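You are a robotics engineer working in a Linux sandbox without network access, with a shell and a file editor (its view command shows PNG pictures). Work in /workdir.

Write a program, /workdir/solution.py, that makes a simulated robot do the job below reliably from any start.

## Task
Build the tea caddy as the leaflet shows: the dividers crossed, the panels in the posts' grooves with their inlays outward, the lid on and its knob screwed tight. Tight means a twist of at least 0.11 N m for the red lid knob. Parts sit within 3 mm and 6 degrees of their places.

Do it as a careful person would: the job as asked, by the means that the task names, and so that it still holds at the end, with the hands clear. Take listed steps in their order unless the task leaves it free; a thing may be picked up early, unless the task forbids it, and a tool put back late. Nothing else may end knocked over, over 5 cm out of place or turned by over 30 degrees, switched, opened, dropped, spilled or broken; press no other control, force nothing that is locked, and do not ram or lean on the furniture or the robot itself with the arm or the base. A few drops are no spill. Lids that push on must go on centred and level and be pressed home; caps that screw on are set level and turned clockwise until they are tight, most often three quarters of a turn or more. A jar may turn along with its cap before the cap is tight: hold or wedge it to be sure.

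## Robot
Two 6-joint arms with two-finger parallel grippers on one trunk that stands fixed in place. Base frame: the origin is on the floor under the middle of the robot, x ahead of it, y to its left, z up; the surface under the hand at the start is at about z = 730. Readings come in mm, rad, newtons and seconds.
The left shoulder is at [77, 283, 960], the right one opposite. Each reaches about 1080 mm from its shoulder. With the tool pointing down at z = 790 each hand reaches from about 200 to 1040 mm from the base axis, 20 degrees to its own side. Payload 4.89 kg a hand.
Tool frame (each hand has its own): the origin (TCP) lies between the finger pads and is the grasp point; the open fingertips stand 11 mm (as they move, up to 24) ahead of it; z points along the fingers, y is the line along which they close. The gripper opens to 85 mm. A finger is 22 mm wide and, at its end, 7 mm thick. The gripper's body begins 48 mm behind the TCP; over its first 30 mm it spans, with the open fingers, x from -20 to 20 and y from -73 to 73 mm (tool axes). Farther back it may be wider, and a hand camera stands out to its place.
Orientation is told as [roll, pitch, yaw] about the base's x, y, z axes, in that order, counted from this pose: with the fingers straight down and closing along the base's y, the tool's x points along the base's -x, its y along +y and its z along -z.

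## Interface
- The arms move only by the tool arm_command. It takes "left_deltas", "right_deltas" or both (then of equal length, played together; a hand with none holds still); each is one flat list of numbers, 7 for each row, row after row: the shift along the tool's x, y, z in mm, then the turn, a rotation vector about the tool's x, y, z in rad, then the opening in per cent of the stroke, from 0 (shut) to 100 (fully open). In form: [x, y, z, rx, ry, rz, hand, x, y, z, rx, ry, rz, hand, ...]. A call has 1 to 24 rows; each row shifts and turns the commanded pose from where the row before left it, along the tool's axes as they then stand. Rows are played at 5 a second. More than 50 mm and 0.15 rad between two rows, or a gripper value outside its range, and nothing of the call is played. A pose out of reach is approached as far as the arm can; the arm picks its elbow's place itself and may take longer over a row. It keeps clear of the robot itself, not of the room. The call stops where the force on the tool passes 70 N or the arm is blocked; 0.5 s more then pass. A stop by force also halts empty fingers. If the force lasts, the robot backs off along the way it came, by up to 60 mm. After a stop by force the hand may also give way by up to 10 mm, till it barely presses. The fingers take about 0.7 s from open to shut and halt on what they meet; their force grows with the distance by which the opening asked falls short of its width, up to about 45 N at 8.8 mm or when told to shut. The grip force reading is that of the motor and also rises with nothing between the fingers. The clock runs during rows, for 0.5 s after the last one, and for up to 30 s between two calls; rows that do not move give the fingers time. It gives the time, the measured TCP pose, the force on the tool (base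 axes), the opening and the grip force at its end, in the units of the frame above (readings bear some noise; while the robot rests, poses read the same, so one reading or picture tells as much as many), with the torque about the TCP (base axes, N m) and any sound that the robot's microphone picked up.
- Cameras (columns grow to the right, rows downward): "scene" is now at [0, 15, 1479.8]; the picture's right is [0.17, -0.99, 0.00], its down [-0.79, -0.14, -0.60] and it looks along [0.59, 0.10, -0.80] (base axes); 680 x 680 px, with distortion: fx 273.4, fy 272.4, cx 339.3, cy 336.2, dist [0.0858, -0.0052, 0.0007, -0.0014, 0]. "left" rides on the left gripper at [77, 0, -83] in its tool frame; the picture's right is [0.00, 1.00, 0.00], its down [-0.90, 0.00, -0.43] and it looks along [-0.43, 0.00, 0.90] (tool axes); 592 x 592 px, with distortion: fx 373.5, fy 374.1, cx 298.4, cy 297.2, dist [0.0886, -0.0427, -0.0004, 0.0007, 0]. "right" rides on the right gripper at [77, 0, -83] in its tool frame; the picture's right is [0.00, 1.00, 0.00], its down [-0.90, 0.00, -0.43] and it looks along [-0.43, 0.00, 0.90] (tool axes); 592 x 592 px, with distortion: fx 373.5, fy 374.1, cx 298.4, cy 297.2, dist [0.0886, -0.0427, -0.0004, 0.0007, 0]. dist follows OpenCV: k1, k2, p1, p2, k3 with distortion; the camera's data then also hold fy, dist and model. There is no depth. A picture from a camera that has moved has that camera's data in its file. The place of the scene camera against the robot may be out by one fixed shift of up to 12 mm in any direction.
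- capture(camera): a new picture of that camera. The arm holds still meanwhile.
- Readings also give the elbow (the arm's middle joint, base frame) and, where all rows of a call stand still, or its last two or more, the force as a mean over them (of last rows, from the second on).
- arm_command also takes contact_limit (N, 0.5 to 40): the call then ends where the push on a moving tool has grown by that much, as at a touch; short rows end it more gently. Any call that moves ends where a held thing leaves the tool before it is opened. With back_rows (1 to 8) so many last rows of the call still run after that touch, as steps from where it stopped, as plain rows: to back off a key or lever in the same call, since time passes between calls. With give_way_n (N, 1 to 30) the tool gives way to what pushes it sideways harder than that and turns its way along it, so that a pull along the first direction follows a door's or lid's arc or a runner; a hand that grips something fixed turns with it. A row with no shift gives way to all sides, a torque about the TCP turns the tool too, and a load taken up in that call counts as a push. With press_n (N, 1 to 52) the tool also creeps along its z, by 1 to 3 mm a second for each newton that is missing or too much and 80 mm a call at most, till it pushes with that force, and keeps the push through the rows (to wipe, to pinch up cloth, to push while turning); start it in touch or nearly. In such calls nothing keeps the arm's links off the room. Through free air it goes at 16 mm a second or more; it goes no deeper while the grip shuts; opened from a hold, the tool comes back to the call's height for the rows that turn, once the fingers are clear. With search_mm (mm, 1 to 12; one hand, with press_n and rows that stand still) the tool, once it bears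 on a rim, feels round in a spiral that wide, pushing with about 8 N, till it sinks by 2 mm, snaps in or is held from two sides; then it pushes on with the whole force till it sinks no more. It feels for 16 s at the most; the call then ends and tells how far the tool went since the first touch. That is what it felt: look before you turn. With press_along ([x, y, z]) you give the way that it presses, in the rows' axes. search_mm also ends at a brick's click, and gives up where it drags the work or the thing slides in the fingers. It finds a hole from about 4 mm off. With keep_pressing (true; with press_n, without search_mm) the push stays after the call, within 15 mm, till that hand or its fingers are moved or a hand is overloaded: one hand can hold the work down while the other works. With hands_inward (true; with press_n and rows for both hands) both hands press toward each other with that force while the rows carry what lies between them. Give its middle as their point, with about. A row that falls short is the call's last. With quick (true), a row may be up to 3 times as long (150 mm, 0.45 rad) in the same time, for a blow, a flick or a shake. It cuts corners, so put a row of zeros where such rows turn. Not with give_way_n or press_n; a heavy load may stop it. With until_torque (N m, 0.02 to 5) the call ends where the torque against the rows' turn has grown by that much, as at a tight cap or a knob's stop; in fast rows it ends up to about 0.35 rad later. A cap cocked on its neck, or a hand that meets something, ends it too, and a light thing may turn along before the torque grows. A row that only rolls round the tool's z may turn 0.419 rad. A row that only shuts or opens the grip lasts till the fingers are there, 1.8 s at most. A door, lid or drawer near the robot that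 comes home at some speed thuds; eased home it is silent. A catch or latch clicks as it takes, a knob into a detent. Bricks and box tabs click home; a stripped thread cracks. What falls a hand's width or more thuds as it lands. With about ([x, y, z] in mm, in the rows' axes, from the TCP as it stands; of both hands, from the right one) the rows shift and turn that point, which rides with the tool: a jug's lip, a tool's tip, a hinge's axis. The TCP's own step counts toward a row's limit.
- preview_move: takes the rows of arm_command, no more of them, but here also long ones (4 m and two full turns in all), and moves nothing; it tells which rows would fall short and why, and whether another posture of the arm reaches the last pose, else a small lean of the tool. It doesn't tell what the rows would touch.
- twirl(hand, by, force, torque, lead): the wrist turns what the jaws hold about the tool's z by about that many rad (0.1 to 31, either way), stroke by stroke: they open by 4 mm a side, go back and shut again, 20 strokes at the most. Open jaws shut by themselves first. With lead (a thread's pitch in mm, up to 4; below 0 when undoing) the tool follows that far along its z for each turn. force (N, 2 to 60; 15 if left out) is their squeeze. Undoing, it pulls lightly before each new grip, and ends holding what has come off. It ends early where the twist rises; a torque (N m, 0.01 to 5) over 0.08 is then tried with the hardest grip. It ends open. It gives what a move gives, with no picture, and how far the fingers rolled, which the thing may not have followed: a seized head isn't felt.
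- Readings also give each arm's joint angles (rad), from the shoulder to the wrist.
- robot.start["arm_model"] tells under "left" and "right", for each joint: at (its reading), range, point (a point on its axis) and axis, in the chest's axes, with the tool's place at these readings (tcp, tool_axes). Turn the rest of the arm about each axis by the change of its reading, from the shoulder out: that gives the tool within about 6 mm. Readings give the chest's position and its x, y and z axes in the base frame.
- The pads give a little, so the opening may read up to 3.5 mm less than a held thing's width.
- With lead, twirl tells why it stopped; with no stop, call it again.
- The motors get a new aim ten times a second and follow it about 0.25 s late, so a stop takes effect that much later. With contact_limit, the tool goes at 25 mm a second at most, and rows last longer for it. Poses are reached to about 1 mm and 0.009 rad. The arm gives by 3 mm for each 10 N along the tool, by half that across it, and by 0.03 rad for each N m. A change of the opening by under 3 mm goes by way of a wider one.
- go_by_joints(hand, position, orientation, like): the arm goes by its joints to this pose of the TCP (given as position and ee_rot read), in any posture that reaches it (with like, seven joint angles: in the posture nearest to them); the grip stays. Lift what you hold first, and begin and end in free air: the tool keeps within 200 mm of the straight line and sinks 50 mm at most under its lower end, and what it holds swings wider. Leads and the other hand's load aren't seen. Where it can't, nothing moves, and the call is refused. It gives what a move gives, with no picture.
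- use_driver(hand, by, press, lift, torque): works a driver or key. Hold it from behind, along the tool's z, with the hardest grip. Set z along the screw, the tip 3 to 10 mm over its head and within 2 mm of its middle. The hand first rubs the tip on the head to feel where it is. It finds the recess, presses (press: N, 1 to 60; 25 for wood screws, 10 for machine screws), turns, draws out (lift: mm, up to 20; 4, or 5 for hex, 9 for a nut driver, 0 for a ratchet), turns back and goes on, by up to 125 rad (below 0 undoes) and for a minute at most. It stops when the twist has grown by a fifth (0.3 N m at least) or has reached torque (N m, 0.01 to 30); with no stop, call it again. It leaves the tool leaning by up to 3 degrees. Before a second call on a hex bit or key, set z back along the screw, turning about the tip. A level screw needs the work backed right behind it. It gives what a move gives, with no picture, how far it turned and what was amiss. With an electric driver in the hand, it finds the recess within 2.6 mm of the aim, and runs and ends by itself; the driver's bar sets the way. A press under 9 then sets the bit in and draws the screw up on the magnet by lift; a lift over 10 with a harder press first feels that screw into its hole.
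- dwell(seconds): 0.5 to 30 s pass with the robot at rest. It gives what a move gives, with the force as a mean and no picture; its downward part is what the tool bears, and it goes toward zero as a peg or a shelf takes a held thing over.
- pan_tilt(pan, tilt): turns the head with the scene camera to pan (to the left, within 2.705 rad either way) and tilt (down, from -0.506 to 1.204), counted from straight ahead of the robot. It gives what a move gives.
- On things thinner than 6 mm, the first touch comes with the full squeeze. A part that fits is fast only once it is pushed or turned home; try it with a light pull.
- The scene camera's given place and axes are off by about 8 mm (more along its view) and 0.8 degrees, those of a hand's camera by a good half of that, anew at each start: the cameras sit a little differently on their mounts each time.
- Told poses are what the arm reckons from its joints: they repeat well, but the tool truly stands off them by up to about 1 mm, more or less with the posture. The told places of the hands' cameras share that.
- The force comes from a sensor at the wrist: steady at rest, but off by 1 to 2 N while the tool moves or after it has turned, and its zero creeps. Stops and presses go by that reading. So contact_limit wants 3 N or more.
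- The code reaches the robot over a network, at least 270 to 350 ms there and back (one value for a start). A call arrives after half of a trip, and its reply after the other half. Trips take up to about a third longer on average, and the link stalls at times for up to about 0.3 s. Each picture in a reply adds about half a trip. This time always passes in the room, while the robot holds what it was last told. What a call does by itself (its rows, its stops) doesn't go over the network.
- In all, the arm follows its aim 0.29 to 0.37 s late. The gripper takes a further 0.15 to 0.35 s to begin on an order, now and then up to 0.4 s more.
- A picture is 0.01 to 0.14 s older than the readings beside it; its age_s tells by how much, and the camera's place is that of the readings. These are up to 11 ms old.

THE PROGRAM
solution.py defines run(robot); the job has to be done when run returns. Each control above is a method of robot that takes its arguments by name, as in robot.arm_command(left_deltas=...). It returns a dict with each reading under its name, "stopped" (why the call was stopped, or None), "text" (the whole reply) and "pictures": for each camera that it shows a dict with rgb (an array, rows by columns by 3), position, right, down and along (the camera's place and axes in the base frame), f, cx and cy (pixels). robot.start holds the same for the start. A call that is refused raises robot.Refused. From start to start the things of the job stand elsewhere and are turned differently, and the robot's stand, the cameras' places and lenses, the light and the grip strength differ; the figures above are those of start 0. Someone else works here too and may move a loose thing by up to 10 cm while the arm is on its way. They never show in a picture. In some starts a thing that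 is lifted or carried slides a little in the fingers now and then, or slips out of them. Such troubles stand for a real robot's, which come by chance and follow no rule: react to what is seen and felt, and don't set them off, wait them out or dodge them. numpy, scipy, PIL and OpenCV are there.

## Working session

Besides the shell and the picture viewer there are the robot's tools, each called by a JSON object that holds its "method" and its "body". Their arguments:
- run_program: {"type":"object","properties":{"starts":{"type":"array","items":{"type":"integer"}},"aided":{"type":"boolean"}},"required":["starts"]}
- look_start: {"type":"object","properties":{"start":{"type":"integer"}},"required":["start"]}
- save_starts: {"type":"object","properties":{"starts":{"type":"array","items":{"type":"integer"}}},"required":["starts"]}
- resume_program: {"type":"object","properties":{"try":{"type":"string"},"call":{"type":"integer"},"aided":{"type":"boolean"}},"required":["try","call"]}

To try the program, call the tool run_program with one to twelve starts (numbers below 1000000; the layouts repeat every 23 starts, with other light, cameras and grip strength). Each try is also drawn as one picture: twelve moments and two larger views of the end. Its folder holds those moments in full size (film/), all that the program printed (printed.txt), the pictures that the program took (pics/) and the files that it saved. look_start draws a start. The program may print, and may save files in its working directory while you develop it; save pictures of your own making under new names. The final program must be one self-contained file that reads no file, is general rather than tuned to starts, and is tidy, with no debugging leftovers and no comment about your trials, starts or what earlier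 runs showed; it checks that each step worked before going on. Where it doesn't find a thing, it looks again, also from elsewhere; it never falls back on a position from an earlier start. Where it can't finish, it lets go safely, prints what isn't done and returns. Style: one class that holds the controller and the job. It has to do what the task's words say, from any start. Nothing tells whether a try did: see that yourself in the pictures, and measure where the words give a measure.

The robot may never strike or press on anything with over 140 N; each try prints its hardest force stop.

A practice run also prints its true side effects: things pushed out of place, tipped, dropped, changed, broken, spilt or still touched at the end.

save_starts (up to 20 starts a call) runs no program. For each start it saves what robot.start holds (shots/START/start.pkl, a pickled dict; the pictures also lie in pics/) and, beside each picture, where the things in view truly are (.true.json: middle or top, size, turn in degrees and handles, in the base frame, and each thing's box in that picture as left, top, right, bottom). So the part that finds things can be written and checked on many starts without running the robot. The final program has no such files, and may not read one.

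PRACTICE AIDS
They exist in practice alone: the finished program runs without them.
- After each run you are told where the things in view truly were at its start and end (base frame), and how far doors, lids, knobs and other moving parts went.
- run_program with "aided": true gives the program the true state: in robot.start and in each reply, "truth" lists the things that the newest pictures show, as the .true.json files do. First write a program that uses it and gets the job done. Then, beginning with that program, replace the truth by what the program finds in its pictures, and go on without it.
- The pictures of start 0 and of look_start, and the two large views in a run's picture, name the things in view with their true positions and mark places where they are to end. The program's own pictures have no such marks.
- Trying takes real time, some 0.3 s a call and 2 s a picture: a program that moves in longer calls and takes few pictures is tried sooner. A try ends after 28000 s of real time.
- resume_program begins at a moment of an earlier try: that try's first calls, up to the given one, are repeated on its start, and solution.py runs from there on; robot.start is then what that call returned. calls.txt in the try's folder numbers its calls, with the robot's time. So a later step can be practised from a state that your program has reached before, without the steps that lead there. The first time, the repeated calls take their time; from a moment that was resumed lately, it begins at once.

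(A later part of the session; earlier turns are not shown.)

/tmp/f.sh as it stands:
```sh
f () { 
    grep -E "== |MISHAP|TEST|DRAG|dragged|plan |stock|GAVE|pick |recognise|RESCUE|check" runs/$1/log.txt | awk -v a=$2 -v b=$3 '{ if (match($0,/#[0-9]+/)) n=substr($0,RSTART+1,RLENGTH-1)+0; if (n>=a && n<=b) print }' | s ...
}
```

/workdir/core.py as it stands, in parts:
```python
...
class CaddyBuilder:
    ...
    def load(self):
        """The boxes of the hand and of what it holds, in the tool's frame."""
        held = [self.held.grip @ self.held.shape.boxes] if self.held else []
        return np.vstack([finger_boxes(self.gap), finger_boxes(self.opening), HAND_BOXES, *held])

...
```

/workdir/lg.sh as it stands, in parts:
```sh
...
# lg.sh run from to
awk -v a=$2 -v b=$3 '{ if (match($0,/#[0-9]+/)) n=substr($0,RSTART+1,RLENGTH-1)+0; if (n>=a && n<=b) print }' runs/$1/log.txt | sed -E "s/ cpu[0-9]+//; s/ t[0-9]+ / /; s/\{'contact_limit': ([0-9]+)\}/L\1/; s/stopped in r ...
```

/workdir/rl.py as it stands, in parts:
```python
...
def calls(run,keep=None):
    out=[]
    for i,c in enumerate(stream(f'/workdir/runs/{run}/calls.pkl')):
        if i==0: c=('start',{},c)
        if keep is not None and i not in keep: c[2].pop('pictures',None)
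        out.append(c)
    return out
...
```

{"method": "run_program", "body": {"starts": [206,207,208,209,210,211]}}

```text
start 206: the program ran to its end; ended at 1130 s after 519 calls; force stops 1, the hardest at 70 N; side effects: caddy divider on the floor; picture: runs/021_start206/film.png
truly, at the start (base frame, mm): grooved corner post middle [695.0, 358.0, 763.0], turned 19.0 degrees; inlaid side panel middle [824.0, 371.0, 767.0], turned -135.0 degrees; slotted divider middle [923.0, 470.0, 759.0], turned -135.0 degrees; grooved corner post middle [856.0, 157.0, 772.0], turned -56.0 degrees; inlaid side panel middle [872.0, 323.0, 767.0], turned -135.0 degrees; slotted divider middle [971.0, 422.0, 759.0], turned -135.0 degrees; grooved corner post middle [795.0, -29.0, 763.0], turned 44.0 degrees; inlaid side panel middle [920.0, 275.0, 767.0], turned -135.0 degrees; slotted divider middle [1019.0, 374.0, 759.0], turned -135.0 degrees; grooved corner post middle [550.0, 44.0, 772.0], turned 41.0 degrees; inlaid side panel middle [968.0, 227.0, 767.0], turned -135.0 degrees; slotted divider middle [1067.0, 326.0, 759.0], turned -135.0 degrees; veneered caddy lid middle [685.0, -78.0, 756.0], turned -146.0 degrees; red lid knob middle [614.0, 57.0, 754.0], turned -79.0 degrees
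truly, at the end (base frame, mm): grooved corner post middle [695.0, 358.0, 763.0], turned 19.0 degrees; inlaid side panel middle [824.0, 371.0, 767.0], turned -135.0 degrees; slotted divider middle [753.0, 181.0, 775.0], turned -135.0 degrees; grooved corner post middle [856.0, 157.0, 772.0], turned -56.0 degrees; inlaid side panel middle [872.0, 323.0, 767.0], turned -135.0 degrees; slotted divider middle [726.0, 208.0, 775.0], turned -135.0 degrees; grooved corner post middle [795.0, -29.0, 763.0], turned 44.0 degrees; inlaid side panel middle [920.0, 275.0, 767.0], turned -135.0 degrees; grooved corner post middle [550.0, 44.0, 772.0], turned 41.0 degrees; inlaid side panel middle [968.0, 227.0, 767.0], turned -135.0 degrees; slotted divider middle [753.0, 207.0, 775.0], turned -45.0 degrees; veneered caddy lid middle [685.0, -79.0, 756.0], turned -146.0 degrees; red lid knob middle [614.0, 57.0, 754.0], turned -79.0 degrees; rough oak board middle [679.0, -651.0, 791.0], turned 45.0 degrees
an upper divider: the divider slipped out of the fingers
an upper divider: the fingers missed the divider
an upper divider: the fingers missed the divider
an upper divider: the divider slipped out of the fingers
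an upper divider: no divider was in sight
an upper divider: no divider was in sight
an upper divider: no divider was in sight
an upper divider: no divider was in sight
an upper divider: no divider was in sight
an upper divider: no divider was in sight
an upper divider: no divider was in sight
an upper divider: no divider was in sight
an upper divider: no divider was in sight
an upper divider: no divider was in sight
an upper divider: no divider was in sight
an upper divider: no divider was in sight
an upper divider: no divider was in sight
an upper divider: no divider was in sight
an upper divider: no divider was in sight
Stopped: gave up on an upper divider
Not done: an upper divider, a post, a post, a post, a post, a panel, a panel, a panel, a panel, the lid, the knob

start 207: the program ran to its end; ended at 1228 s after 622 calls; force stops 0; side effects: none; picture: runs/021_start207/film.png
truly, at the start (base frame, mm): grooved corner post middle [768.0, 13.0, 763.0], turned 128.0 degrees; inlaid side panel middle [788.0, 407.0, 767.0], turned -135.0 degrees; slotted divider middle [887.0, 506.0, 759.0], turned -135.0 degrees; grooved corner post middle [691.0, 13.0, 772.0], turned 13.0 degrees; inlaid side panel middle [837.0, 358.0, 767.0], turned -135.0 degrees; slotted divider middle [936.0, 457.0, 759.0], turned -135.0 degrees; grooved corner post middle [561.0, 327.0, 763.0], turned 95.0 degrees; inlaid side panel middle [885.0, 310.0, 767.0], turned -135.0 degrees; slotted divider middle [984.0, 409.0, 759.0], turned -135.0 degrees; grooved corner post middle [971.0, 165.0, 763.0], turned -95.0 degrees; inlaid side panel middle [933.0, 262.0, 767.0], turned -135.0 degrees; slotted divider middle [1032.0, 361.0, 759.0], turned -135.0 degrees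; veneered caddy lid middle [539.0, 78.0, 756.0], turned 2.0 degrees; red lid knob middle [553.0, 299.0, 745.0], turned 153.0 degrees; caddy base middle [704.0, 230.0, 749.0], turned -135.0 degrees; caddy parts board middle [732.0, 202.0, 740.0], turned -135.0 degrees
truly, at the end (base frame, mm): grooved corner post middle [704.0, 315.0, 778.0], turned -135.0 degrees; grooved corner post middle [619.0, 230.0, 778.0], turned -45.0 degrees; inlaid side panel middle [662.0, 273.0, 783.0], turned -136.0 degrees; grooved corner post middle [704.0, 144.0, 778.0], turned 45.0 degrees; inlaid side panel middle [661.0, 188.0, 783.0], turned -46.0 degrees; veneered caddy lid middle [704.0, 230.0, 822.0], turned 45.0 degrees; red lid knob middle [704.0, 230.0, 848.0], turned 171.0 degrees; rough oak board middle [643.0, -615.0, 791.0], turned 45.0 degrees
the lid: the fingers missed the lid
The caddy is built.

start 208: the program ran to its end; ended at 1082 s after 487 calls; force stops 0; side effects: none; picture: runs/021_start208/film.png
truly, at the start (base frame, mm): grooved corner post middle [628.0, -35.0, 772.0], turned -1.0 degrees; inlaid side panel middle [824.0, 371.0, 767.0], turned -135.0 degrees; slotted divider middle [923.0, 470.0, 759.0], turned -135.0 degrees; grooved corner post middle [719.0, 356.0, 763.0], turned -164.0 degrees; inlaid side panel middle [872.0, 323.0, 767.0], turned -135.0 degrees; slotted divider middle [971.0, 422.0, 759.0], turned -135.0 degrees; grooved corner post middle [556.0, 229.0, 763.0], turned -72.0 degrees; inlaid side panel middle [920.0, 275.0, 767.0], turned -135.0 degrees; slotted divider middle [1019.0, 374.0, 759.0], turned -135.0 degrees; grooved corner post middle [713.0, -85.0, 750.0], turned -118.0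 degrees; inlaid side panel middle [968.0, 227.0, 767.0], turned -135.0 degrees; slotted divider middle [1067.0, 326.0, 759.0], turned -135.0 degrees; veneered caddy lid middle [532.0, 80.0, 756.0], turned -141.0 degrees; red lid knob middle [408.0, -161.0, 745.0], turned 99.0 degrees; caddy base middle [739.0, 194.0, 749.0], turned -135.0 degrees; caddy leaflet middle [973.0, -123.0, 863.0], turned -124.0 degrees
truly, at the end (base frame, mm): grooved corner post middle [654.0, 194.0, 778.0], turned -45.0 degrees; grooved corner post middle [739.0, 279.0, 778.0], turned -135.0 degrees; inlaid side panel middle [696.0, 236.0, 783.0], turned -135.0 degrees; grooved corner post middle [739.0, 109.0, 778.0], turned 45.0 degrees; inlaid side panel middle [696.0, 152.0, 783.0], turned -45.0 degrees; veneered caddy lid middle [739.0, 195.0, 822.0], turned -135.0 degrees; red lid knob middle [739.0, 195.0, 848.0], turned 6.0 degrees; rough oak board middle [679.0, -651.0, 791.0], turned 45.0 degrees
The caddy is built.

start 209: the program ran to its end; ended at 1156 s after 530 calls; force stops 0; side effects: none; picture: runs/021_start209/film.png
truly, at the start (base frame, mm): grooved corner post middle [752.0, -146.0, 741.0], turned -11.0 degrees; inlaid side panel middle [824.0, 371.0, 767.0], turned -135.0 degrees; slotted divider middle [923.0, 470.0, 759.0], turned -135.0 degrees; grooved corner post middle [747.0, 389.0, 763.0], turned 173.0 degrees; inlaid side panel middle [872.0, 323.0, 767.0], turned -135.0 degrees; slotted divider middle [971.0, 422.0, 759.0], turned -135.0 degrees; grooved corner post middle [482.0, 161.0, 741.0], turned 34.0 degrees; inlaid side panel middle [920.0, 275.0, 767.0], turned -135.0 degrees; slotted divider middle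 [1019.0, 374.0, 759.0], turned -135.0 degrees; grooved corner post middle [811.0, -64.0, 763.0], turned -152.0 degrees; inlaid side panel middle [968.0, 227.0, 767.0], turned -135.0 degrees; slotted divider middle [1067.0, 326.0, 759.0], turned -135.0 degrees; veneered caddy lid middle [651.0, 23.0, 756.0], turned 50.0 degrees; red lid knob middle [465.0, -81.0, 754.0], turned -62.0 degrees; caddy base middle [739.0, 194.0, 749.0], turned -135.0 degrees
truly, at the end (base frame, mm): grooved corner post middle [739.0, 280.0, 778.0], turned -135.0 degrees; inlaid side panel middle [696.0, 237.0, 783.0], turned -135.0 degrees; grooved corner post middle [739.0, 109.0, 778.0], turned 45.0 degrees; inlaid side panel middle [696.0, 152.0, 783.0], turned -45.0 degrees; grooved corner post middle [654.0, 194.0, 778.0], turned -45.0 degrees; veneered caddy lid middle [738.0, 195.0, 822.0], turned 45.0 degrees; red lid knob middle [738.0, 195.0, 848.0], turned -34.0 degrees; rough oak board middle [679.0, -651.0, 791.0], turned 45.0 degrees
The caddy is built.

start 210: the program ran to its end; ended at 1128 s after 501 calls; force stops 0; side effects: none; picture: runs/021_start210/film.png
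truly, at the start (base frame, mm): grooved corner post middle [588.0, 153.0, 772.0], turned -138.0 degrees; inlaid side panel middle [788.0, 407.0, 767.0], turned -135.0 degrees; slotted divider middle [887.0, 506.0, 759.0], turned -135.0 degrees; grooved corner post middle [661.0, 385.0, 763.0], turned -76.0 degrees; inlaid side panel middle [837.0, 358.0, 767.0], turned -135.0 degrees; slotted divider middle [936.0, 457.0, 759.0], turned -135.0 degrees; grooved corner post middle [876.0, 138.0, 772.0], turned -65.0 degrees; inlaid side panel middle [885.0, 310.0, 767.0], turned -135.0 degrees; slotted divider middle [984.0, 409.0, 759.0], turned -135.0 degrees; grooved corner post middle [993.0, 235.0, 763.0], turned -13.0 degrees; inlaid side panel middle [933.0, 262.0, 767.0], turned -135.0 degrees; slotted divider middle [1032.0, 361.0, 759.0], turned -135.0 degrees; veneered caddy lid middle [651.0, -2.0, 756.0], turned 132.0 degrees; red lid knob middle [352.0, -110.0, 745.0], turned -44.0 degrees; caddy base middle [704.0, 230.0, 749.0], turned -135.0 degrees; caddy parts board middle [732.0, 202.0, 740.0], turned -135.0 degrees
truly, at the end (base frame, mm): grooved corner post middle [705.0, 315.0, 778.0], turned -136.0 degrees; grooved corner post middle [619.0, 230.0, 778.0], turned -45.0 degrees; inlaid side panel middle [661.0, 272.0, 783.0], turned -135.0 degrees; grooved corner post middle [703.0, 144.0, 778.0], turned 44.0 degrees; inlaid side panel middle [661.0, 186.0, 783.0], turned -45.0 degrees; veneered caddy lid middle [704.0, 229.0, 822.0], turned -135.0 degrees; red lid knob middle [704.0, 229.0, 848.0], turned -57.0 degrees; rough oak board middle [643.0, -615.0, 791.0], turned 45.0 degrees
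a lower divider: the divider does not sit right
an upper divider: the divider slipped out of the fingers
the knob: the fingers missed the knob
The caddy is built.

start 211: the program ran to its end; ended at 1124 s after 530 calls; force stops 0; side effects: none; picture: runs/021_start211/film.png
truly, at the start (base frame, mm): grooved corner post middle [858.0, 64.0, 772.0], turned -118.0 degrees; inlaid side panel middle [824.0, 371.0, 767.0], turned -135.0 degrees; slotted divider middle [923.0, 470.0, 759.0], turned -135.0 degrees; grooved corner post middle [632.0, 304.0, 763.0], turned -64.0 degrees; inlaid side panel middle [872.0, 323.0, 767.0], turned -135.0 degrees; slotted divider middle [971.0, 422.0, 759.0], turned -135.0 degrees; grooved corner post middle [522.0, -58.0, 772.0], turned -74.0 degrees; inlaid side panel middle [920.0, 275.0, 767.0], turned -135.0 degrees; slotted divider middle [1019.0, 374.0, 759.0], turned -135.0 degrees; grooved corner post middle [467.0, -25.0, 772.0], turned 35.0 degrees; inlaid side panel middle [968.0, 227.0, 767.0], turned -135.0 degrees; slotted divider middle [1067.0, 326.0, 759.0], turned -135.0 degrees; veneered caddy lid middle [694.0, -92.0, 756.0], turned 48.0 degrees; red lid knob middle [437.0, -106.0, 745.0], turned -164.0 degrees; caddy base middle [739.0, 194.0, 749.0], turned -135.0 degrees; caddy parts board middle [767.0, 166.0, 740.0], turned -135.0 degrees
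truly, at the end (base frame, mm): grooved corner post middle [654.0, 194.0, 778.0], turned -45.0 degrees; inlaid side panel middle [697.0, 237.0, 783.0], turned -135.0 degrees; grooved corner post middle [739.0, 279.0, 778.0], turned -134.0 degrees; grooved corner post middle [739.0, 109.0, 778.0], turned 45.0 degrees; inlaid side panel middle [697.0, 151.0, 783.0], turned -45.0 degrees; veneered caddy lid middle [739.0, 194.0, 822.0], turned 45.0 degrees; red lid knob middle [739.0, 194.0, 848.0], turned -138.0 degrees; rough oak board middle [679.0, -651.0, 791.0], turned 45.0 degrees
a panel: the panel slipped out of the fingers
The caddy is built.
```

```bash
cd /workdir; source /tmp/f.sh; f 021_start206 85 260 | grep -v -E "recognise (lid|panel|post|knob)" | head -70; grep -n -E "70 N|stopped|force" runs/021_start206/log.txt | grep -v "changed by" | cut -c1-250 | head
```

```text
 #88 recognise divider 6 [440.1 78.5 -5.5] [127.0 -127.2 -0.0] up [0. 0. -1.] seen True q 0.3 c 0.8 
 #92 recognise divider 6 [440.3 78.6 -5.6] [127.2 -127.3 0.1] up [0. -0. -1.] seen True q 0.3 c 0.9 
 #92 pick divider [440.3 78.6 -5.6] [127.2 -127.3 0.1] final w 5.0 tcp [-0. 0. -26.] lean 0>0
 #99 MISHAP Mishap('the divider slipped out of the fingers')
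 #103 recognise divider 6 [315.3 58.5 -13.5] [74.8 60.4 59.9] up [-0. 1. -0.] seen True q 0.4 c 0.8 
 #107 recognise divider 6 [315.4 58.7 -13.7] [74.9 60.4 60.0] up [-0. 1. -0.0] seen True q 0.4 c 0.9 
 #107 pick divider [-324.7 138.9 3.9] [-179.3 0.1 -0.0] REST [440. -2. -5.] [127.2 127.3 0.] w 5.0 tcp [39. -0. -23.] lean 37>38
 #123 recognise divider 6 [439.9 -1.4 -5.4] [127.1 127.2 -0.0] up [-0. 0. -1.] seen True q 0.3 c 0.8 
 #127 recognise divider 6 [440.0 -1.3 -5.3] [127.2 -127.1 0.0] up [0. 0. -1.] seen True q 0.3 c 0.9 
 #127 pick divider [440.0 -1.3 -5.3] [127.2 -127.1 0.0] final w 5.0 tcp [0. 0. -26.] lean 0>0
 #152 check [-0.8 0.4 -0.1] [-0.6 0.0 0.1] True
#152 == 3 an upper divider
 #152 pick divider [315.4 58.7 -13.7] [74.9 60.4 60.0] REST [340. -2. 39.5] [-69.2 -69.3 -69.2] w 40.0 tcp [-9. 23. -0.] lean 45>45
 #158 MISHAP Mishap('the fingers missed the divider')
 #163 recognise divider 6 [320.1 57.6 -13.9] [-65.0 75.9 -75.6] up [0. -1. -0.] seen True q 0.4 c 0.8 
 #167 recognise divider 6 [320.3 58.0 -13.8] [-65.0 75.9 -75.7] up [0. -1. -0.] seen True q 0.4 c 0.9 
 #167 pick divider [320.3 58.0 -13.8] [-65.0 75.9 -75.7] REST [140. -62. 39.5] [-11.8 89.4 11.8] w 40.0 tcp [10. -23. -0.] lean 45>45
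 #173 MISHAP Mishap('the fingers missed the divider')
 #178 recognise divider 6 [332.3 55.4 -13.8] [-66.5 73.6 -73.3] up [-0. -1. -0.] seen True q 0.4 c 0.8 
 #182 recognise divider 6 [332.3 55.5 -13.9] [-66.6 73.5 -73.4] up [0. -1. -0.] seen True q 0.4 c 0.9 
 #182 pick divider [332.3 55.5 -13.9] [-66.6 73.5 -73.4] REST [360. 78. 39.5] [-0.0 90. 0.0] w 40.0 tcp [10. -23. -0.] lean 45>45
 #203 recognise divider 6 [359.9 141.3 -13.6] [-69.4 69.5 -69.2] up [0. -1. -0.] seen True q 0.4 c 0.8 
 #207 recognise divider 6 [360.2 141.6 -14.0] [-69.2 69.4 -69.3] up [-0. -1. -0.] seen True q 0.4 c 0.9 
 #207 pick divider [360.2 141.6 -14.0] [-69.2 69.4 -69.3] REST [440. 78. 30.5] [-69.2 -69.3 -69.2] w 40.0 tcp [16. -23. -0.] lean 45>45
 #221 MISHAP Mishap('the divider slipped out of the fingers')
 #226 recognise divider 4 [198.5 -13.0 40.6] [10.7 52.9 -0.7] up [-0.7 0.1 0.5] seen False q 0.1 c -0.4 
 #230 recognise divider 4 [151.1 10.3 32.7] [-84.2 -34.8 -6.4] up [0.4 -0.8 -0.0] seen False q 0.3 c -0.5 
#248 stock: missing ['divider'] leaflet [-120. 288.9]
67:      #99 arm_command stopped in row 9 (left hand): the held thing left the tool; the commanded pose is now the measured one ['heard: thud']
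68:      #99 t210 cpu22 play 12 {} F [0.6, 0.6, 0.1] gap 0.0 stopped in row 9 (left hand): the held thing left the tool; the comman tool [ -34.75 -195.94   -0.01] [0.09 0.1  0.04]
106:      #157 arm_command stopped in row 1 (left hand): the force on the tool passed its limit at 70 N (the readings are from after the stop); the commanded pose is now the measured one ['stops so far: 1, the hardest at 70 N']
107:      #157 t345 cpu35 play 1 {} F [-1.3, -3.3, 9.8] gap 11.6 stopped in row 1 (left hand): the force on the tool passed its limit a tool [ 1.75  0.11 -3.34] [0.11 0.   0.  ]
108:      #158 arm_command None ['stops so far: 1, the hardest at 70 N']
110:      #159 arm_command None ['stops so far: 1, the hardest at 70 N']
111:      #160 arm_command None ['stops so far: 1, the hardest at 70 N']
112:      #162 arm_command None ['stops so far: 1, the hardest at 70 N']
114:      #164 arm_command None ['stops so far: 1, the hardest at 70 N']
115:      #166 arm_command None ['stops so far: 1, the hardest at 70 N']
```

View /workdir/runs/021_start206/film.png

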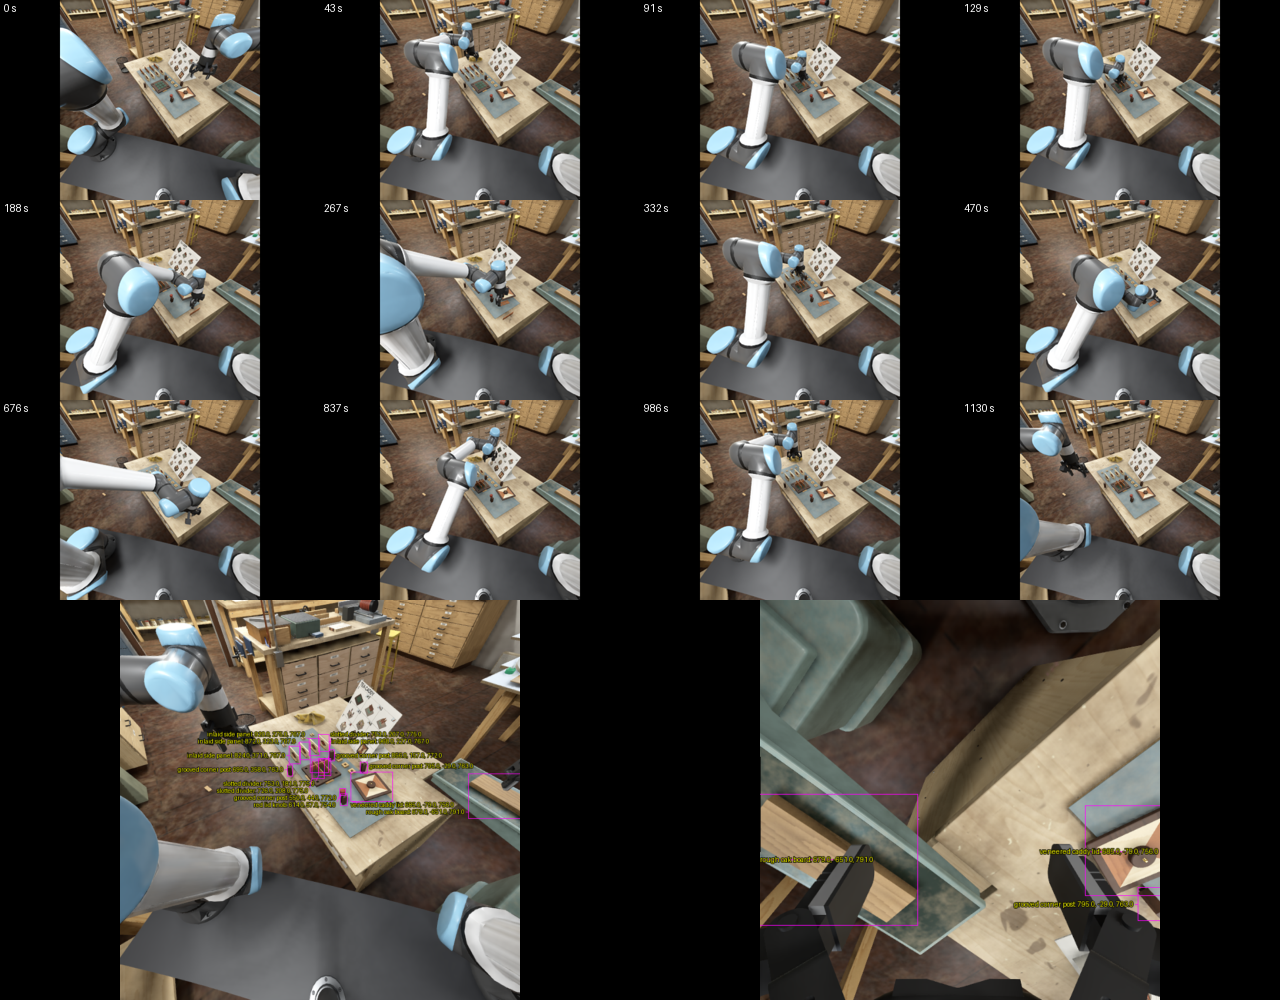

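```bash
cd /workdir; awk '{ if (match($0,/#[0-9]+/)) n=substr($0,RSTART+1,RLENGTH-1)+0; if (n>=152 && n<=222) print }' runs/021_start206/log.txt | grep -v "arm_command None \['stops so far: 1, the hardest at 70 N'\]$" | sed -E "s/ cpu[0-9]+//; s/  +/ /g" | cut -c1-230; python3 - <<'E'
import pickle
f=open('runs/021_start206/calls.pkl','rb'); pickle.load(f); n=0
while True:
    try: name,k,r=pickle.load(f)
    except EOFError: break
    n+=1
    if name!='capture' and (155<=n<=158 or 170<=n<=173 or 185<=n<=188 or 210<=n<=222): print(n,name,len(k.get('left_deltas',[]))//7,r.get('left_finger_gap'),r.get('left_gripper_force'),r.get('left_force'),r.get('left_position'),r.get('left_ee_rot'))
    if n>223: break
E
```

```text
 #152 t331 sway [-0.02 -0.16 -0.32 -0.93 0.6 -0.15]
 #152 t331 track divider [-0.8 0.47 -0.19] [-0.68 0.07 0.15] seen True n 169 q 0.48 
 #152 t331 check [-0.8 0.47 -0.19] [-0.68 0.07 0.15] True
#152 t331 == 3 an upper divider
 #152 t331 pick divider [315.42 58.72 -13.79] [74.91 60.46 60.05] REST [340. -2. 39.5] [-69.24 -69.31 -69.24] w 40.0 tcp [-9. 23. -0.] lean 45>45 roll -14>100 reach 774>559
 #154 t336 track divider [ 0.12 -0.05 0.52] [-0.03 -0.06 -0.03] seen True n 170 q 0.44 
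 #156 t343 play 16 {'contact_limit': 7} F [0.1, 0.3, 0.8] gap 54.4 tool [ 0.83 -0.06 -0.44] [0. 0.06 0. ]
 #157 arm_command stopped in row 1 (left hand): the force on the tool passed its limit at 70 N (the readings are from after the stop); the commanded pose is now the measured one ['stops so far: 1, the hardest at 70 N']
 #157 t345 play 1 {} F [-1.3, -3.3, 9.8] gap 11.6 stopped in row 1 (left hand): the force on the tool passed its limit a tool [ 1.75 0.11 -3.34] [0.11 0. 0. ]
 #158 t346 MISHAP Mishap('the fingers missed the divider')
 #163 t356 recognise divider 6 [320.14 57.63 -13.97] [-65.01 75.95 -75.68] up [ 0. -1. -0.] seen True q 0.43 c 0.83 
 #167 t366 recognise divider 6 [320.31 58.01 -13.81] [-65.01 75.93 -75.74] up [ 0. -1. -0.] seen True q 0.44 c 0.91 
 #167 t366 pick divider [320.31 58.01 -13.81] [-65.01 75.93 -75.74] REST [140. -62. 39.5] [-11.82 89.43 11.82] w 40.0 tcp [ 10. -23. -0.] lean 45>45 roll -11>-16 reach 776>323
 #169 t373 track divider [0.07 0.09 0.43] [-0.02 0. 0.03] seen True n 172 q 0.44 
 #171 t380 play 15 {'contact_limit': 7} F [0.0, -0.3, 0.0] gap 54.4 tool [ 0.26 -0.65 0.4 ] [-0. 0. 0.]
 #173 t384 MISHAP Mishap('the fingers missed the divider')
 #178 t393 recognise divider 6 [332.3 55.41 -13.84] [-66.58 73.61 -73.37] up [-0. -1. -0.] seen True q 0.44 c 0.83 
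 #182 t404 recognise divider 6 [332.34 55.54 -13.97] [-66.62 73.56 -73.46] up [ 0. -1. -0.] seen True q 0.43 c 0.91 
 #182 t404 pick divider [332.34 55.54 -13.97] [-66.62 73.56 -73.46] REST [360. 78. 39.5] [-0.05 90. 0.05] w 40.0 tcp [ 10. -23. -0.] lean 45>45 roll -9>-7 reach 776>442
 #184 t411 track divider [-0.09 -0.07 0.56] [ 0.01 -0.02 -0.01] seen True n 171 q 0.44 
 #186 t418 play 16 {'contact_limit': 7} F [0.6, 0.6, -0.3] gap 54.4 tool [-1.13 0.39 -0.43] [-0. -0. -0.]
 #187 t421 gap 40.0
 #190 t426 track divider [-0.12 -0.37 0.24] [-0.01 0.04 -0.79] seen True n 177 q 0.45 
 #191 t428 align 1 [-88.26 0.06 0.69] [0.26 0.75 0.03] foot [-88.52 0.15] aim [0. 0.]
 #192 t432 play 16 {'contact_limit': 7} F [-0.3, 0.3, -0.1] gap 40.0 held [-11.86 0.2 1.68] [0.26 0.75 0.03]
 #193 t432 track divider [ 0.12 -0.27 0.26] [-0.04 0.11 -0.3 ] seen True n 181 q 0.43 
 #194 t434 align 1 [-6.39 -0.15 -0.07] [ 0.03 0.03 -0.03] foot [-6.41 -0.14] aim [0. 0.]
 #195 arm_command stopped in row 9 (left hand): the force on the tool changed by as much as was asked; the commanded pose now lies on the row's line, as far along as the tool got ['stops so far: 1, the hardest at 70 N']
 #195 t437 play 9 {'contact_limit': 5} F [0.0, -0.1, 0.5] gap 40.0 stopped in row 9 (left hand): the force on the tool changed by as much held [0.38 0.15 0.29] [-0.02 0.19 0.32]
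 #195 t437 seated [0.38 0.15 0.29] [-0.02 0.19 0.32]
 #203 t453 recognise divider 6 [359.98 141.32 -13.61] [-69.46 69.55 -69.26] up [ 0. -1. -0.] seen True q 0.42 c 0.83 
 #207 t463 recognise divider 6 [360.23 141.67 -14.05] [-69.24 69.46 -69.31] up [-0. -1. -0.] seen True q 0.42 c 0.91 
 #207 t463 pick divider [360.23 141.67 -14.05] [-69.24 69.46 -69.31] REST [440. 78. 30.5] [-69.24 -69.31 -69.24] w 40.0 tcp [ 16. -23. -0.] lean 45>45 roll -7>67 reach 518>614
 #209 t470 track divider [ 0.17 0. -0.03] [0.03 0.05 0.04] seen True n 210 q 0.45 
 #211 t477 play 16 {'contact_limit': 7} F [0.0, 0.3, 0.4] gap 54.4 tool [-1.16 -0.07 -0.26] [-0. -0. -0.]
 #212 t480 gap 40.0
 #215 t485 track divider [-0.62 -0.44 0.1 ] [-0.02 -0.16 0.02] seen True n 203 q 0.45 
 #216 t487 align 1 [96.71 -0.07 -0.09] [0.45 0.17 0.09] foot [96.65 0.09] aim [ 0. -0.]
 #217 t492 play 18 {'contact_limit': 7} F [-0.2, 0.1, 0.0] gap 40.0 held [13.03 -0.69 0.35] [0.34 0.17 0.03]
 #218 t492 track divider [-0.69 -0.4 0.05] [ 0. -0.15 0.01] seen True n 202 q 0.40 
 #221 arm_command stopped in row 1 (left hand): the held thing left the tool; the commanded pose is now the measured one ['stops so far: 1, the hardest at 70 N']
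 #221 t497 play 1 {} F [0.2, 0.1, -0.2] gap 0.0 stopped in row 1 (left hand): the held thing left the tool; the comman tool [ 0.8 -0.07 0.09] [-0.05 0.01 -0.04]
 #221 t497 MISHAP Mishap('the divider slipped out of the fingers')
 #222 arm_command None ['heard: thud', 'stops so far: 1, the hardest at 70 N']
155 arm_command 5 54.4 0.1 [-0.7, -0.7, -1.6] [551.4, -62.6, 844.1] [0.004, 0.788, -1.0]
156 arm_command 16 54.4 0.0 [0.1, 0.3, 0.8] [551.2, -62.4, 765.0] [0.004, 0.789, -1.0]
157 arm_command 1 11.6 0.1 [-1.3, -3.3, 9.8] [551.9, -63.3, 768.6] [0.002, 0.789, -1.0]
158 arm_command 1 54.4 0.0 [0.4, -0.3, 0.4] [551.5, -62.3, 765.7] [0.0, 0.789, -1.002]
170 arm_command 5 54.4 0.0 [0.5, 0.5, 0.2] [547.5, -66.4, 843.2] [0.009, 0.786, -0.939]
171 arm_command 15 54.4 0.2 [0.0, -0.3, 0.0] [545.7, -65.4, 764.1] [0.009, 0.786, -0.939]
172 arm_command 1 19.6 41.1 [0.7, -0.8, 3.6] [546.3, -65.7, 765.9] [0.005, 0.784, -0.941]
173 arm_command 1 54.4 0.1 [-0.1, -0.1, 0.3] [546.1, -65.1, 764.8] [0.005, 0.784, -0.941]
185 arm_command 5 54.4 0.2 [-0.7, -0.3, 0.5] [536.4, -73.0, 843.7] [0.005, 0.791, -0.885]
186 arm_command 16 54.4 0.1 [0.6, 0.6, -0.3] [537.4, -73.6, 762.2] [0.005, 0.791, -0.885]
187 arm_command 1 40.0 41.0 [0.3, 0.8, 0.0] [537.4, -73.8, 762.5] [0.004, 0.791, -0.885]
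188 arm_command 3 40.0 40.6 [0.3, 0.2, -0.2] [536.9, -73.1, 852.8] [0.004, 0.789, -0.885]
210 arm_command 5 54.4 0.0 [-0.4, -0.1, -0.4] [572.5, -150.0, 845.9] [-0.005, -0.785, -0.791]
211 arm_command 16 54.4 0.2 [0.0, 0.3, 0.4] [572.9, -150.5, 764.9] [-0.005, -0.785, -0.791]
212 arm_command 1 40.0 40.8 [-0.2, 0.4, 0.5] [572.8, -150.4, 765.0] [-0.005, -0.785, -0.791]
213 arm_command 3 40.0 40.1 [0.1, -0.4, -0.2] [573.1, -150.4, 854.1] [-0.005, -0.784, -0.791]
214 arm_command 16 40.0 39.8 [0.4, -0.4, 1.2] [498.9, -154.3, 899.1] [-0.003, 0.787, 0.778]
216 arm_command 1 40.0 40.1 [0.3, -0.3, 1.2] [498.9, -154.4, 897.9] [-0.005, 0.785, 0.787]
217 arm_command 18 40.0 39.9 [-0.2, 0.1, 0.0] [499.7, -154.3, 814.2] [-0.005, 0.786, 0.785]
219 arm_command 1 40.0 39.7 [0.0, 0.3, 0.4] [499.5, -154.1, 807.0] [0.002, 0.794, 0.791]
220 arm_command 1 40.0 40.2 [-0.2, 0.1, -0.1] [499.8, -155.1, 807.2] [0.005, 0.78, 0.785]
221 arm_command 1 0.0 13.8 [0.2, 0.1, -0.2] [498.4, -155.6, 807.7] [-0.002, 0.774, 0.78]
222 arm_command 2 0.0 31.9 [0.3, -0.3, -0.3] [498.6, -155.6, 853.9] [-0.003, 0.772, 0.78]
```

```bash
cd /workdir; show(){ awk -v a=$2 -v b=$3 '{ if (match($0,/#[0-9]+/)) n=substr($0,RSTART+1,RLENGTH-1)+0; if (n>=a && n<=b) print }' runs/$1/log.txt | sed -E "s/ cpu[0-9]+//; s/  +/ /g; s/stopped in row ([0-9]+).*as much/STOP\1/" | grep -v -E "arm_command stopped|sway|arm_command STOP" | cut -c1-200; }; declare -f show > /tmp/show.sh; for s in 207 210 211; do grep -h MISHAP runs/021_start$s/log.txt | cut -c1-100; done; n=$(grep -h "missed the lid" runs/021_start207/log.txt | grep -o "#[0-9]*" | tr -d '#'); show 021_start207 $((n-7)) $((n+16)); n=$(grep -h "missed the knob" runs/021_start210/log.txt | grep -o "#[0-9]*" | tr -d '#'); echo; show 021_start210 $((n-7)) $((n+16)); n=$(grep -h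 "not sit" runs/021_start210/log.txt | grep -o "#[0-9]*" | tr -d '#'); echo; show 021_start210 $((n-26)) $((n+28))
```

```text
   #480 t820 cpu55 MISHAP Mishap('the fingers missed the lid')
   #76 t149 cpu18 MISHAP Mishap('the divider does not sit right')
   #153 t310 cpu30 MISHAP Mishap('the divider slipped out of the fingers')
   #445 t908 cpu64 MISHAP Mishap('the fingers missed the knob')
   #321 t598 cpu39 MISHAP Mishap('the panel slipped out of the fingers')
 #474 t807 recognise lid 2 [224.03 -8.63 0.29] [ -0.35 -0.11 137.17] up [-0. -0. 1.] seen True q 0.43 c 0.83 
 #474 t807 pick lid [224.03 -8.63 0.29] [ -0.35 -0.11 137.17] final w 44 tcp [ 0. -0. 22.] lean 0>0 roll -6>20 reach 477>571
 #476 t810 track lid [-0.3 -0. 0.57] [0.16 0.2 0.02] seen True n 378 q 0.42 
 #478 t816 play 12 {'contact_limit': 7} F [-0.5, 0.0, 0.1] gap 58.5 tool [ 0.1 0.4 -0.2] [ 0. -0. -0.]
 #480 t820 MISHAP Mishap('the fingers missed the lid')
 #485 t828 recognise lid 6 [283.4 25.55 0.91] [ -0.18 0.1 136.18] up [-0. 0. 1.] seen True q 0.45 c 0.83 
 #489 t837 recognise lid 6 [283.62 25.63 0.83] [ -0.29 0.13 136.18] up [-0. 0. 1.] seen True q 0.43 c 0.91 
 #489 t837 pick lid [283.62 25.63 0.83] [ -0.29 0.13 136.18] final w 44 tcp [ 0. 0. 22.] lean 0>0 roll -30>-10 reach 506>571
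 #491 t844 track lid [-0.11 0.05 -0.09] [-0.03 0.03 0.03] seen True n 378 q 0.44 
 #493 t850 play 12 {'contact_limit': 7} F [0.0, 0.3, 0.4] gap 58.5 tool [ 0.19 -0.12 0.2 ] [ 0. -0. 0.]
 #494 t852 gap 43.7

 #439 t892 recognise knob 8 [319.84 59.03 -0.95] [ -0.13 0.05 -147.68] up [ 0. -0. 1.] seen True q 0.44 c 0.91 
 #439 t892 pick knob [319.84 59.03 -0.95] [ -0.13 0.05 -147.68] final w 30 tcp [ 0. 0. 19.] lean 0>0 roll 5>5 reach 539>578
 #441 t897 track knob [-0.01 0.04 -0.05] [-0.02 -0. -0. ] seen True n 89 q 0.50 
 #443 t904 play 17 {'contact_limit': 7} F [-0.1, -0.4, 0.2] gap 44.4 tool [ 0.58 0.03 -0.5 ] [-0. -0. -0.]
 #445 t908 MISHAP Mishap('the fingers missed the knob')
 #450 t918 recognise knob 8 [248.26 42.26 -0.77] [ -0.47 0.39 -51.54] up [-0. -0.01 1. ] seen True q 0.45 c 0.83 
 #454 t928 recognise knob 8 [248.18 42.14 -0.84] [ 0.96 1.5 164.25] up [0.01 0.02 1. ] seen True q 0.44 c 0.91 
 #454 t928 pick knob [248.18 42.14 -0.84] [ 0.96 1.5 164.25] final w 30 tcp [ 0. 0. 19.] lean 1>0 roll -34>5 reach 530>578
 #456 t932 track knob [-0.08 -0.31 -0.09] [-0.07 0.01 -0.01] seen True n 94 q 0.49 
 #458 t939 play 17 {'contact_limit': 7} F [0.0, -0.2, 0.1] gap 43.9 tool [-0.08 -0.05 -0.2 ] [ 0. 0. -0.]
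 #459 t941 gap 29.5

 #52 t104 track divider [-0.75 0.11 0.08] [ 0.15 -0.11 -0.11] seen True n 170 q 0.49 
 #52 t104 check [-0.75 0.11 0.08] [ 0.15 -0.11 -0.11] True
#52 t104 == 1 a lower divider
 #52 t104 pick divider [-324.88 2.89 4.15] [0. 0.09 0.03] final w 5.0 tcp [ 0. 0. 26.] lean 0>0 roll 34>49 reach 770>548
 #54 t108 track divider [ 0.05 -0.2 -0.18] [-0.02 0.06 0.03] seen True n 165 q 0.44 
 #56 t114 play 10 {'contact_limit': 7} F [0.0, 0.1, 0.4] gap 19.2 tool [ 0. -0. 0.5] [-0. -0. -0.]
 #57 t116 gap 4.8
 #60 t120 track divider [-0.05 0.02 -0.21] [-0.05 0.08 -0.02] seen True n 141 q 0.44 
 #61 t122 align 1 [-0.05 -0.21 72.02] [0.66 0.16 0.02] foot [-0.11 0.02] aim [0. 0.]
 #62 t126 play 13 {'contact_limit': 7} F [0.2, -0.3, 0.0] gap 4.8 held [ 0.09 -0.07 10.12] [0.66 0.16 0.02]
 #63 t126 track divider [-0.04 -0.02 -0.23] [-0.04 0.09 0.07] seen True n 143 q 0.45 
 #66 t130 align 3 [-0.1 -0.14 7. ] [-0.29 -0.37 0.06] foot [ 0.03 -0.24] aim [0. 0.]
 #67 t133 play 6 {'contact_limit': 5} F [-0.2, 0.2, 0.2] gap 4.8 held [1.33 0.19 1.11] [-0.34 -0.26 0.11]
 #68 t135 play 6 {'contact_limit': 5} F [-0.2, -0.1, 0.5] gap 4.8 STOP5 held [1.37 0.12 0.61] [-0.34 -0.2 0.11]
 #68 t135 seated [1.37 0.12 0.61] [-0.34 -0.2 0.11]
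 #72 t140 track divider [ 1.23 0.12 -0.17] [-0.1 0.15 0.04] seen True n 165 q 0.50 
 #76 t149 check [ 1.2 0.24 -0.26] [-0.07 0.01 -0.08] True
 #76 t149 MISHAP Mishap('the divider does not sit right')
 #80 t158 recognise divider 6 [ 0.89 -18.61 19.29] [ 0.02 -0.34 179.91] up [ 0. -0. 1.] seen True q 0.45 c 0.81 
 #84 t168 recognise divider 6 [ 1.06 -18.78 19.75] [-0.01 0.02 -0.11] up [-0. -0. 1.] seen True q 0.44 c 0.90 
 #84 t168 pick divider [ 1.06 -18.78 19.75] [-0.01 0.02 -0.11] final w 5.0 tcp [ 0. 0. 26.] lean 0>0 roll 49>49 reach 548>548
 #86 t174 track divider [ 0.1 -0.07 -0.01] [ 0.04 0.06 -0.01] seen True n 169 q 0.50 
 #88 t179 play 7 {'contact_limit': 7} F [0.5, 0.3, 0.0] gap 19.2 tool [-0.07 -0.21 -0.2 ] [-0. 0. -0.]
 #89 t181 gap 4.8
 #91 t182 track divider [0.07 0.04 0.34] [-0.05 0.17 -0.01] seen True n 141 q 0.46 
 #92 t184 align 1 [-0.04 -0.01 1.89] [-0.31 -0.3 0.13] foot [ 0.06 -0.12] aim [0. 0.]
 #93 t186 play 7 {'contact_limit': 5} F [0.3, 0.0, 1.1] gap 4.8 STOP6 held [ 0.05 0.25 -0.21] [-0.37 0.1 0.19]
 #93 t186 seated [ 0.05 0.25 -0.21] [-0.37 0.1 0.19]
 #97 t192 track divider [ 0.09 0.16 -0.07] [0.27 0.09 0.03] seen True n 175 q 0.50 
 #97 t192 check [ 0.09 0.16 -0.07] [0.27 0.09 0.03] True
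#97 t192 == 2 an upper divider
 #97 t192 pick divider [-324.82 70.81 4.27] [-179.75 -0.03 0.12] final w 5.0 tcp [ 2. 0. -26.] lean 8>8 roll 38>-43 reach 793>544
 #99 t195 track divider [0.03 0.02 0.16] [-0.14 0.03 0.13] seen True n 149 q 0.44 
 #101 t201 play 10 {'contact_limit': 7} F [0.2, 0.3, -0.3] gap 19.2 tool [-0.22 0.35 -0.07] [ 0. -0. 0.]
 #102 t203 gap 4.8
```

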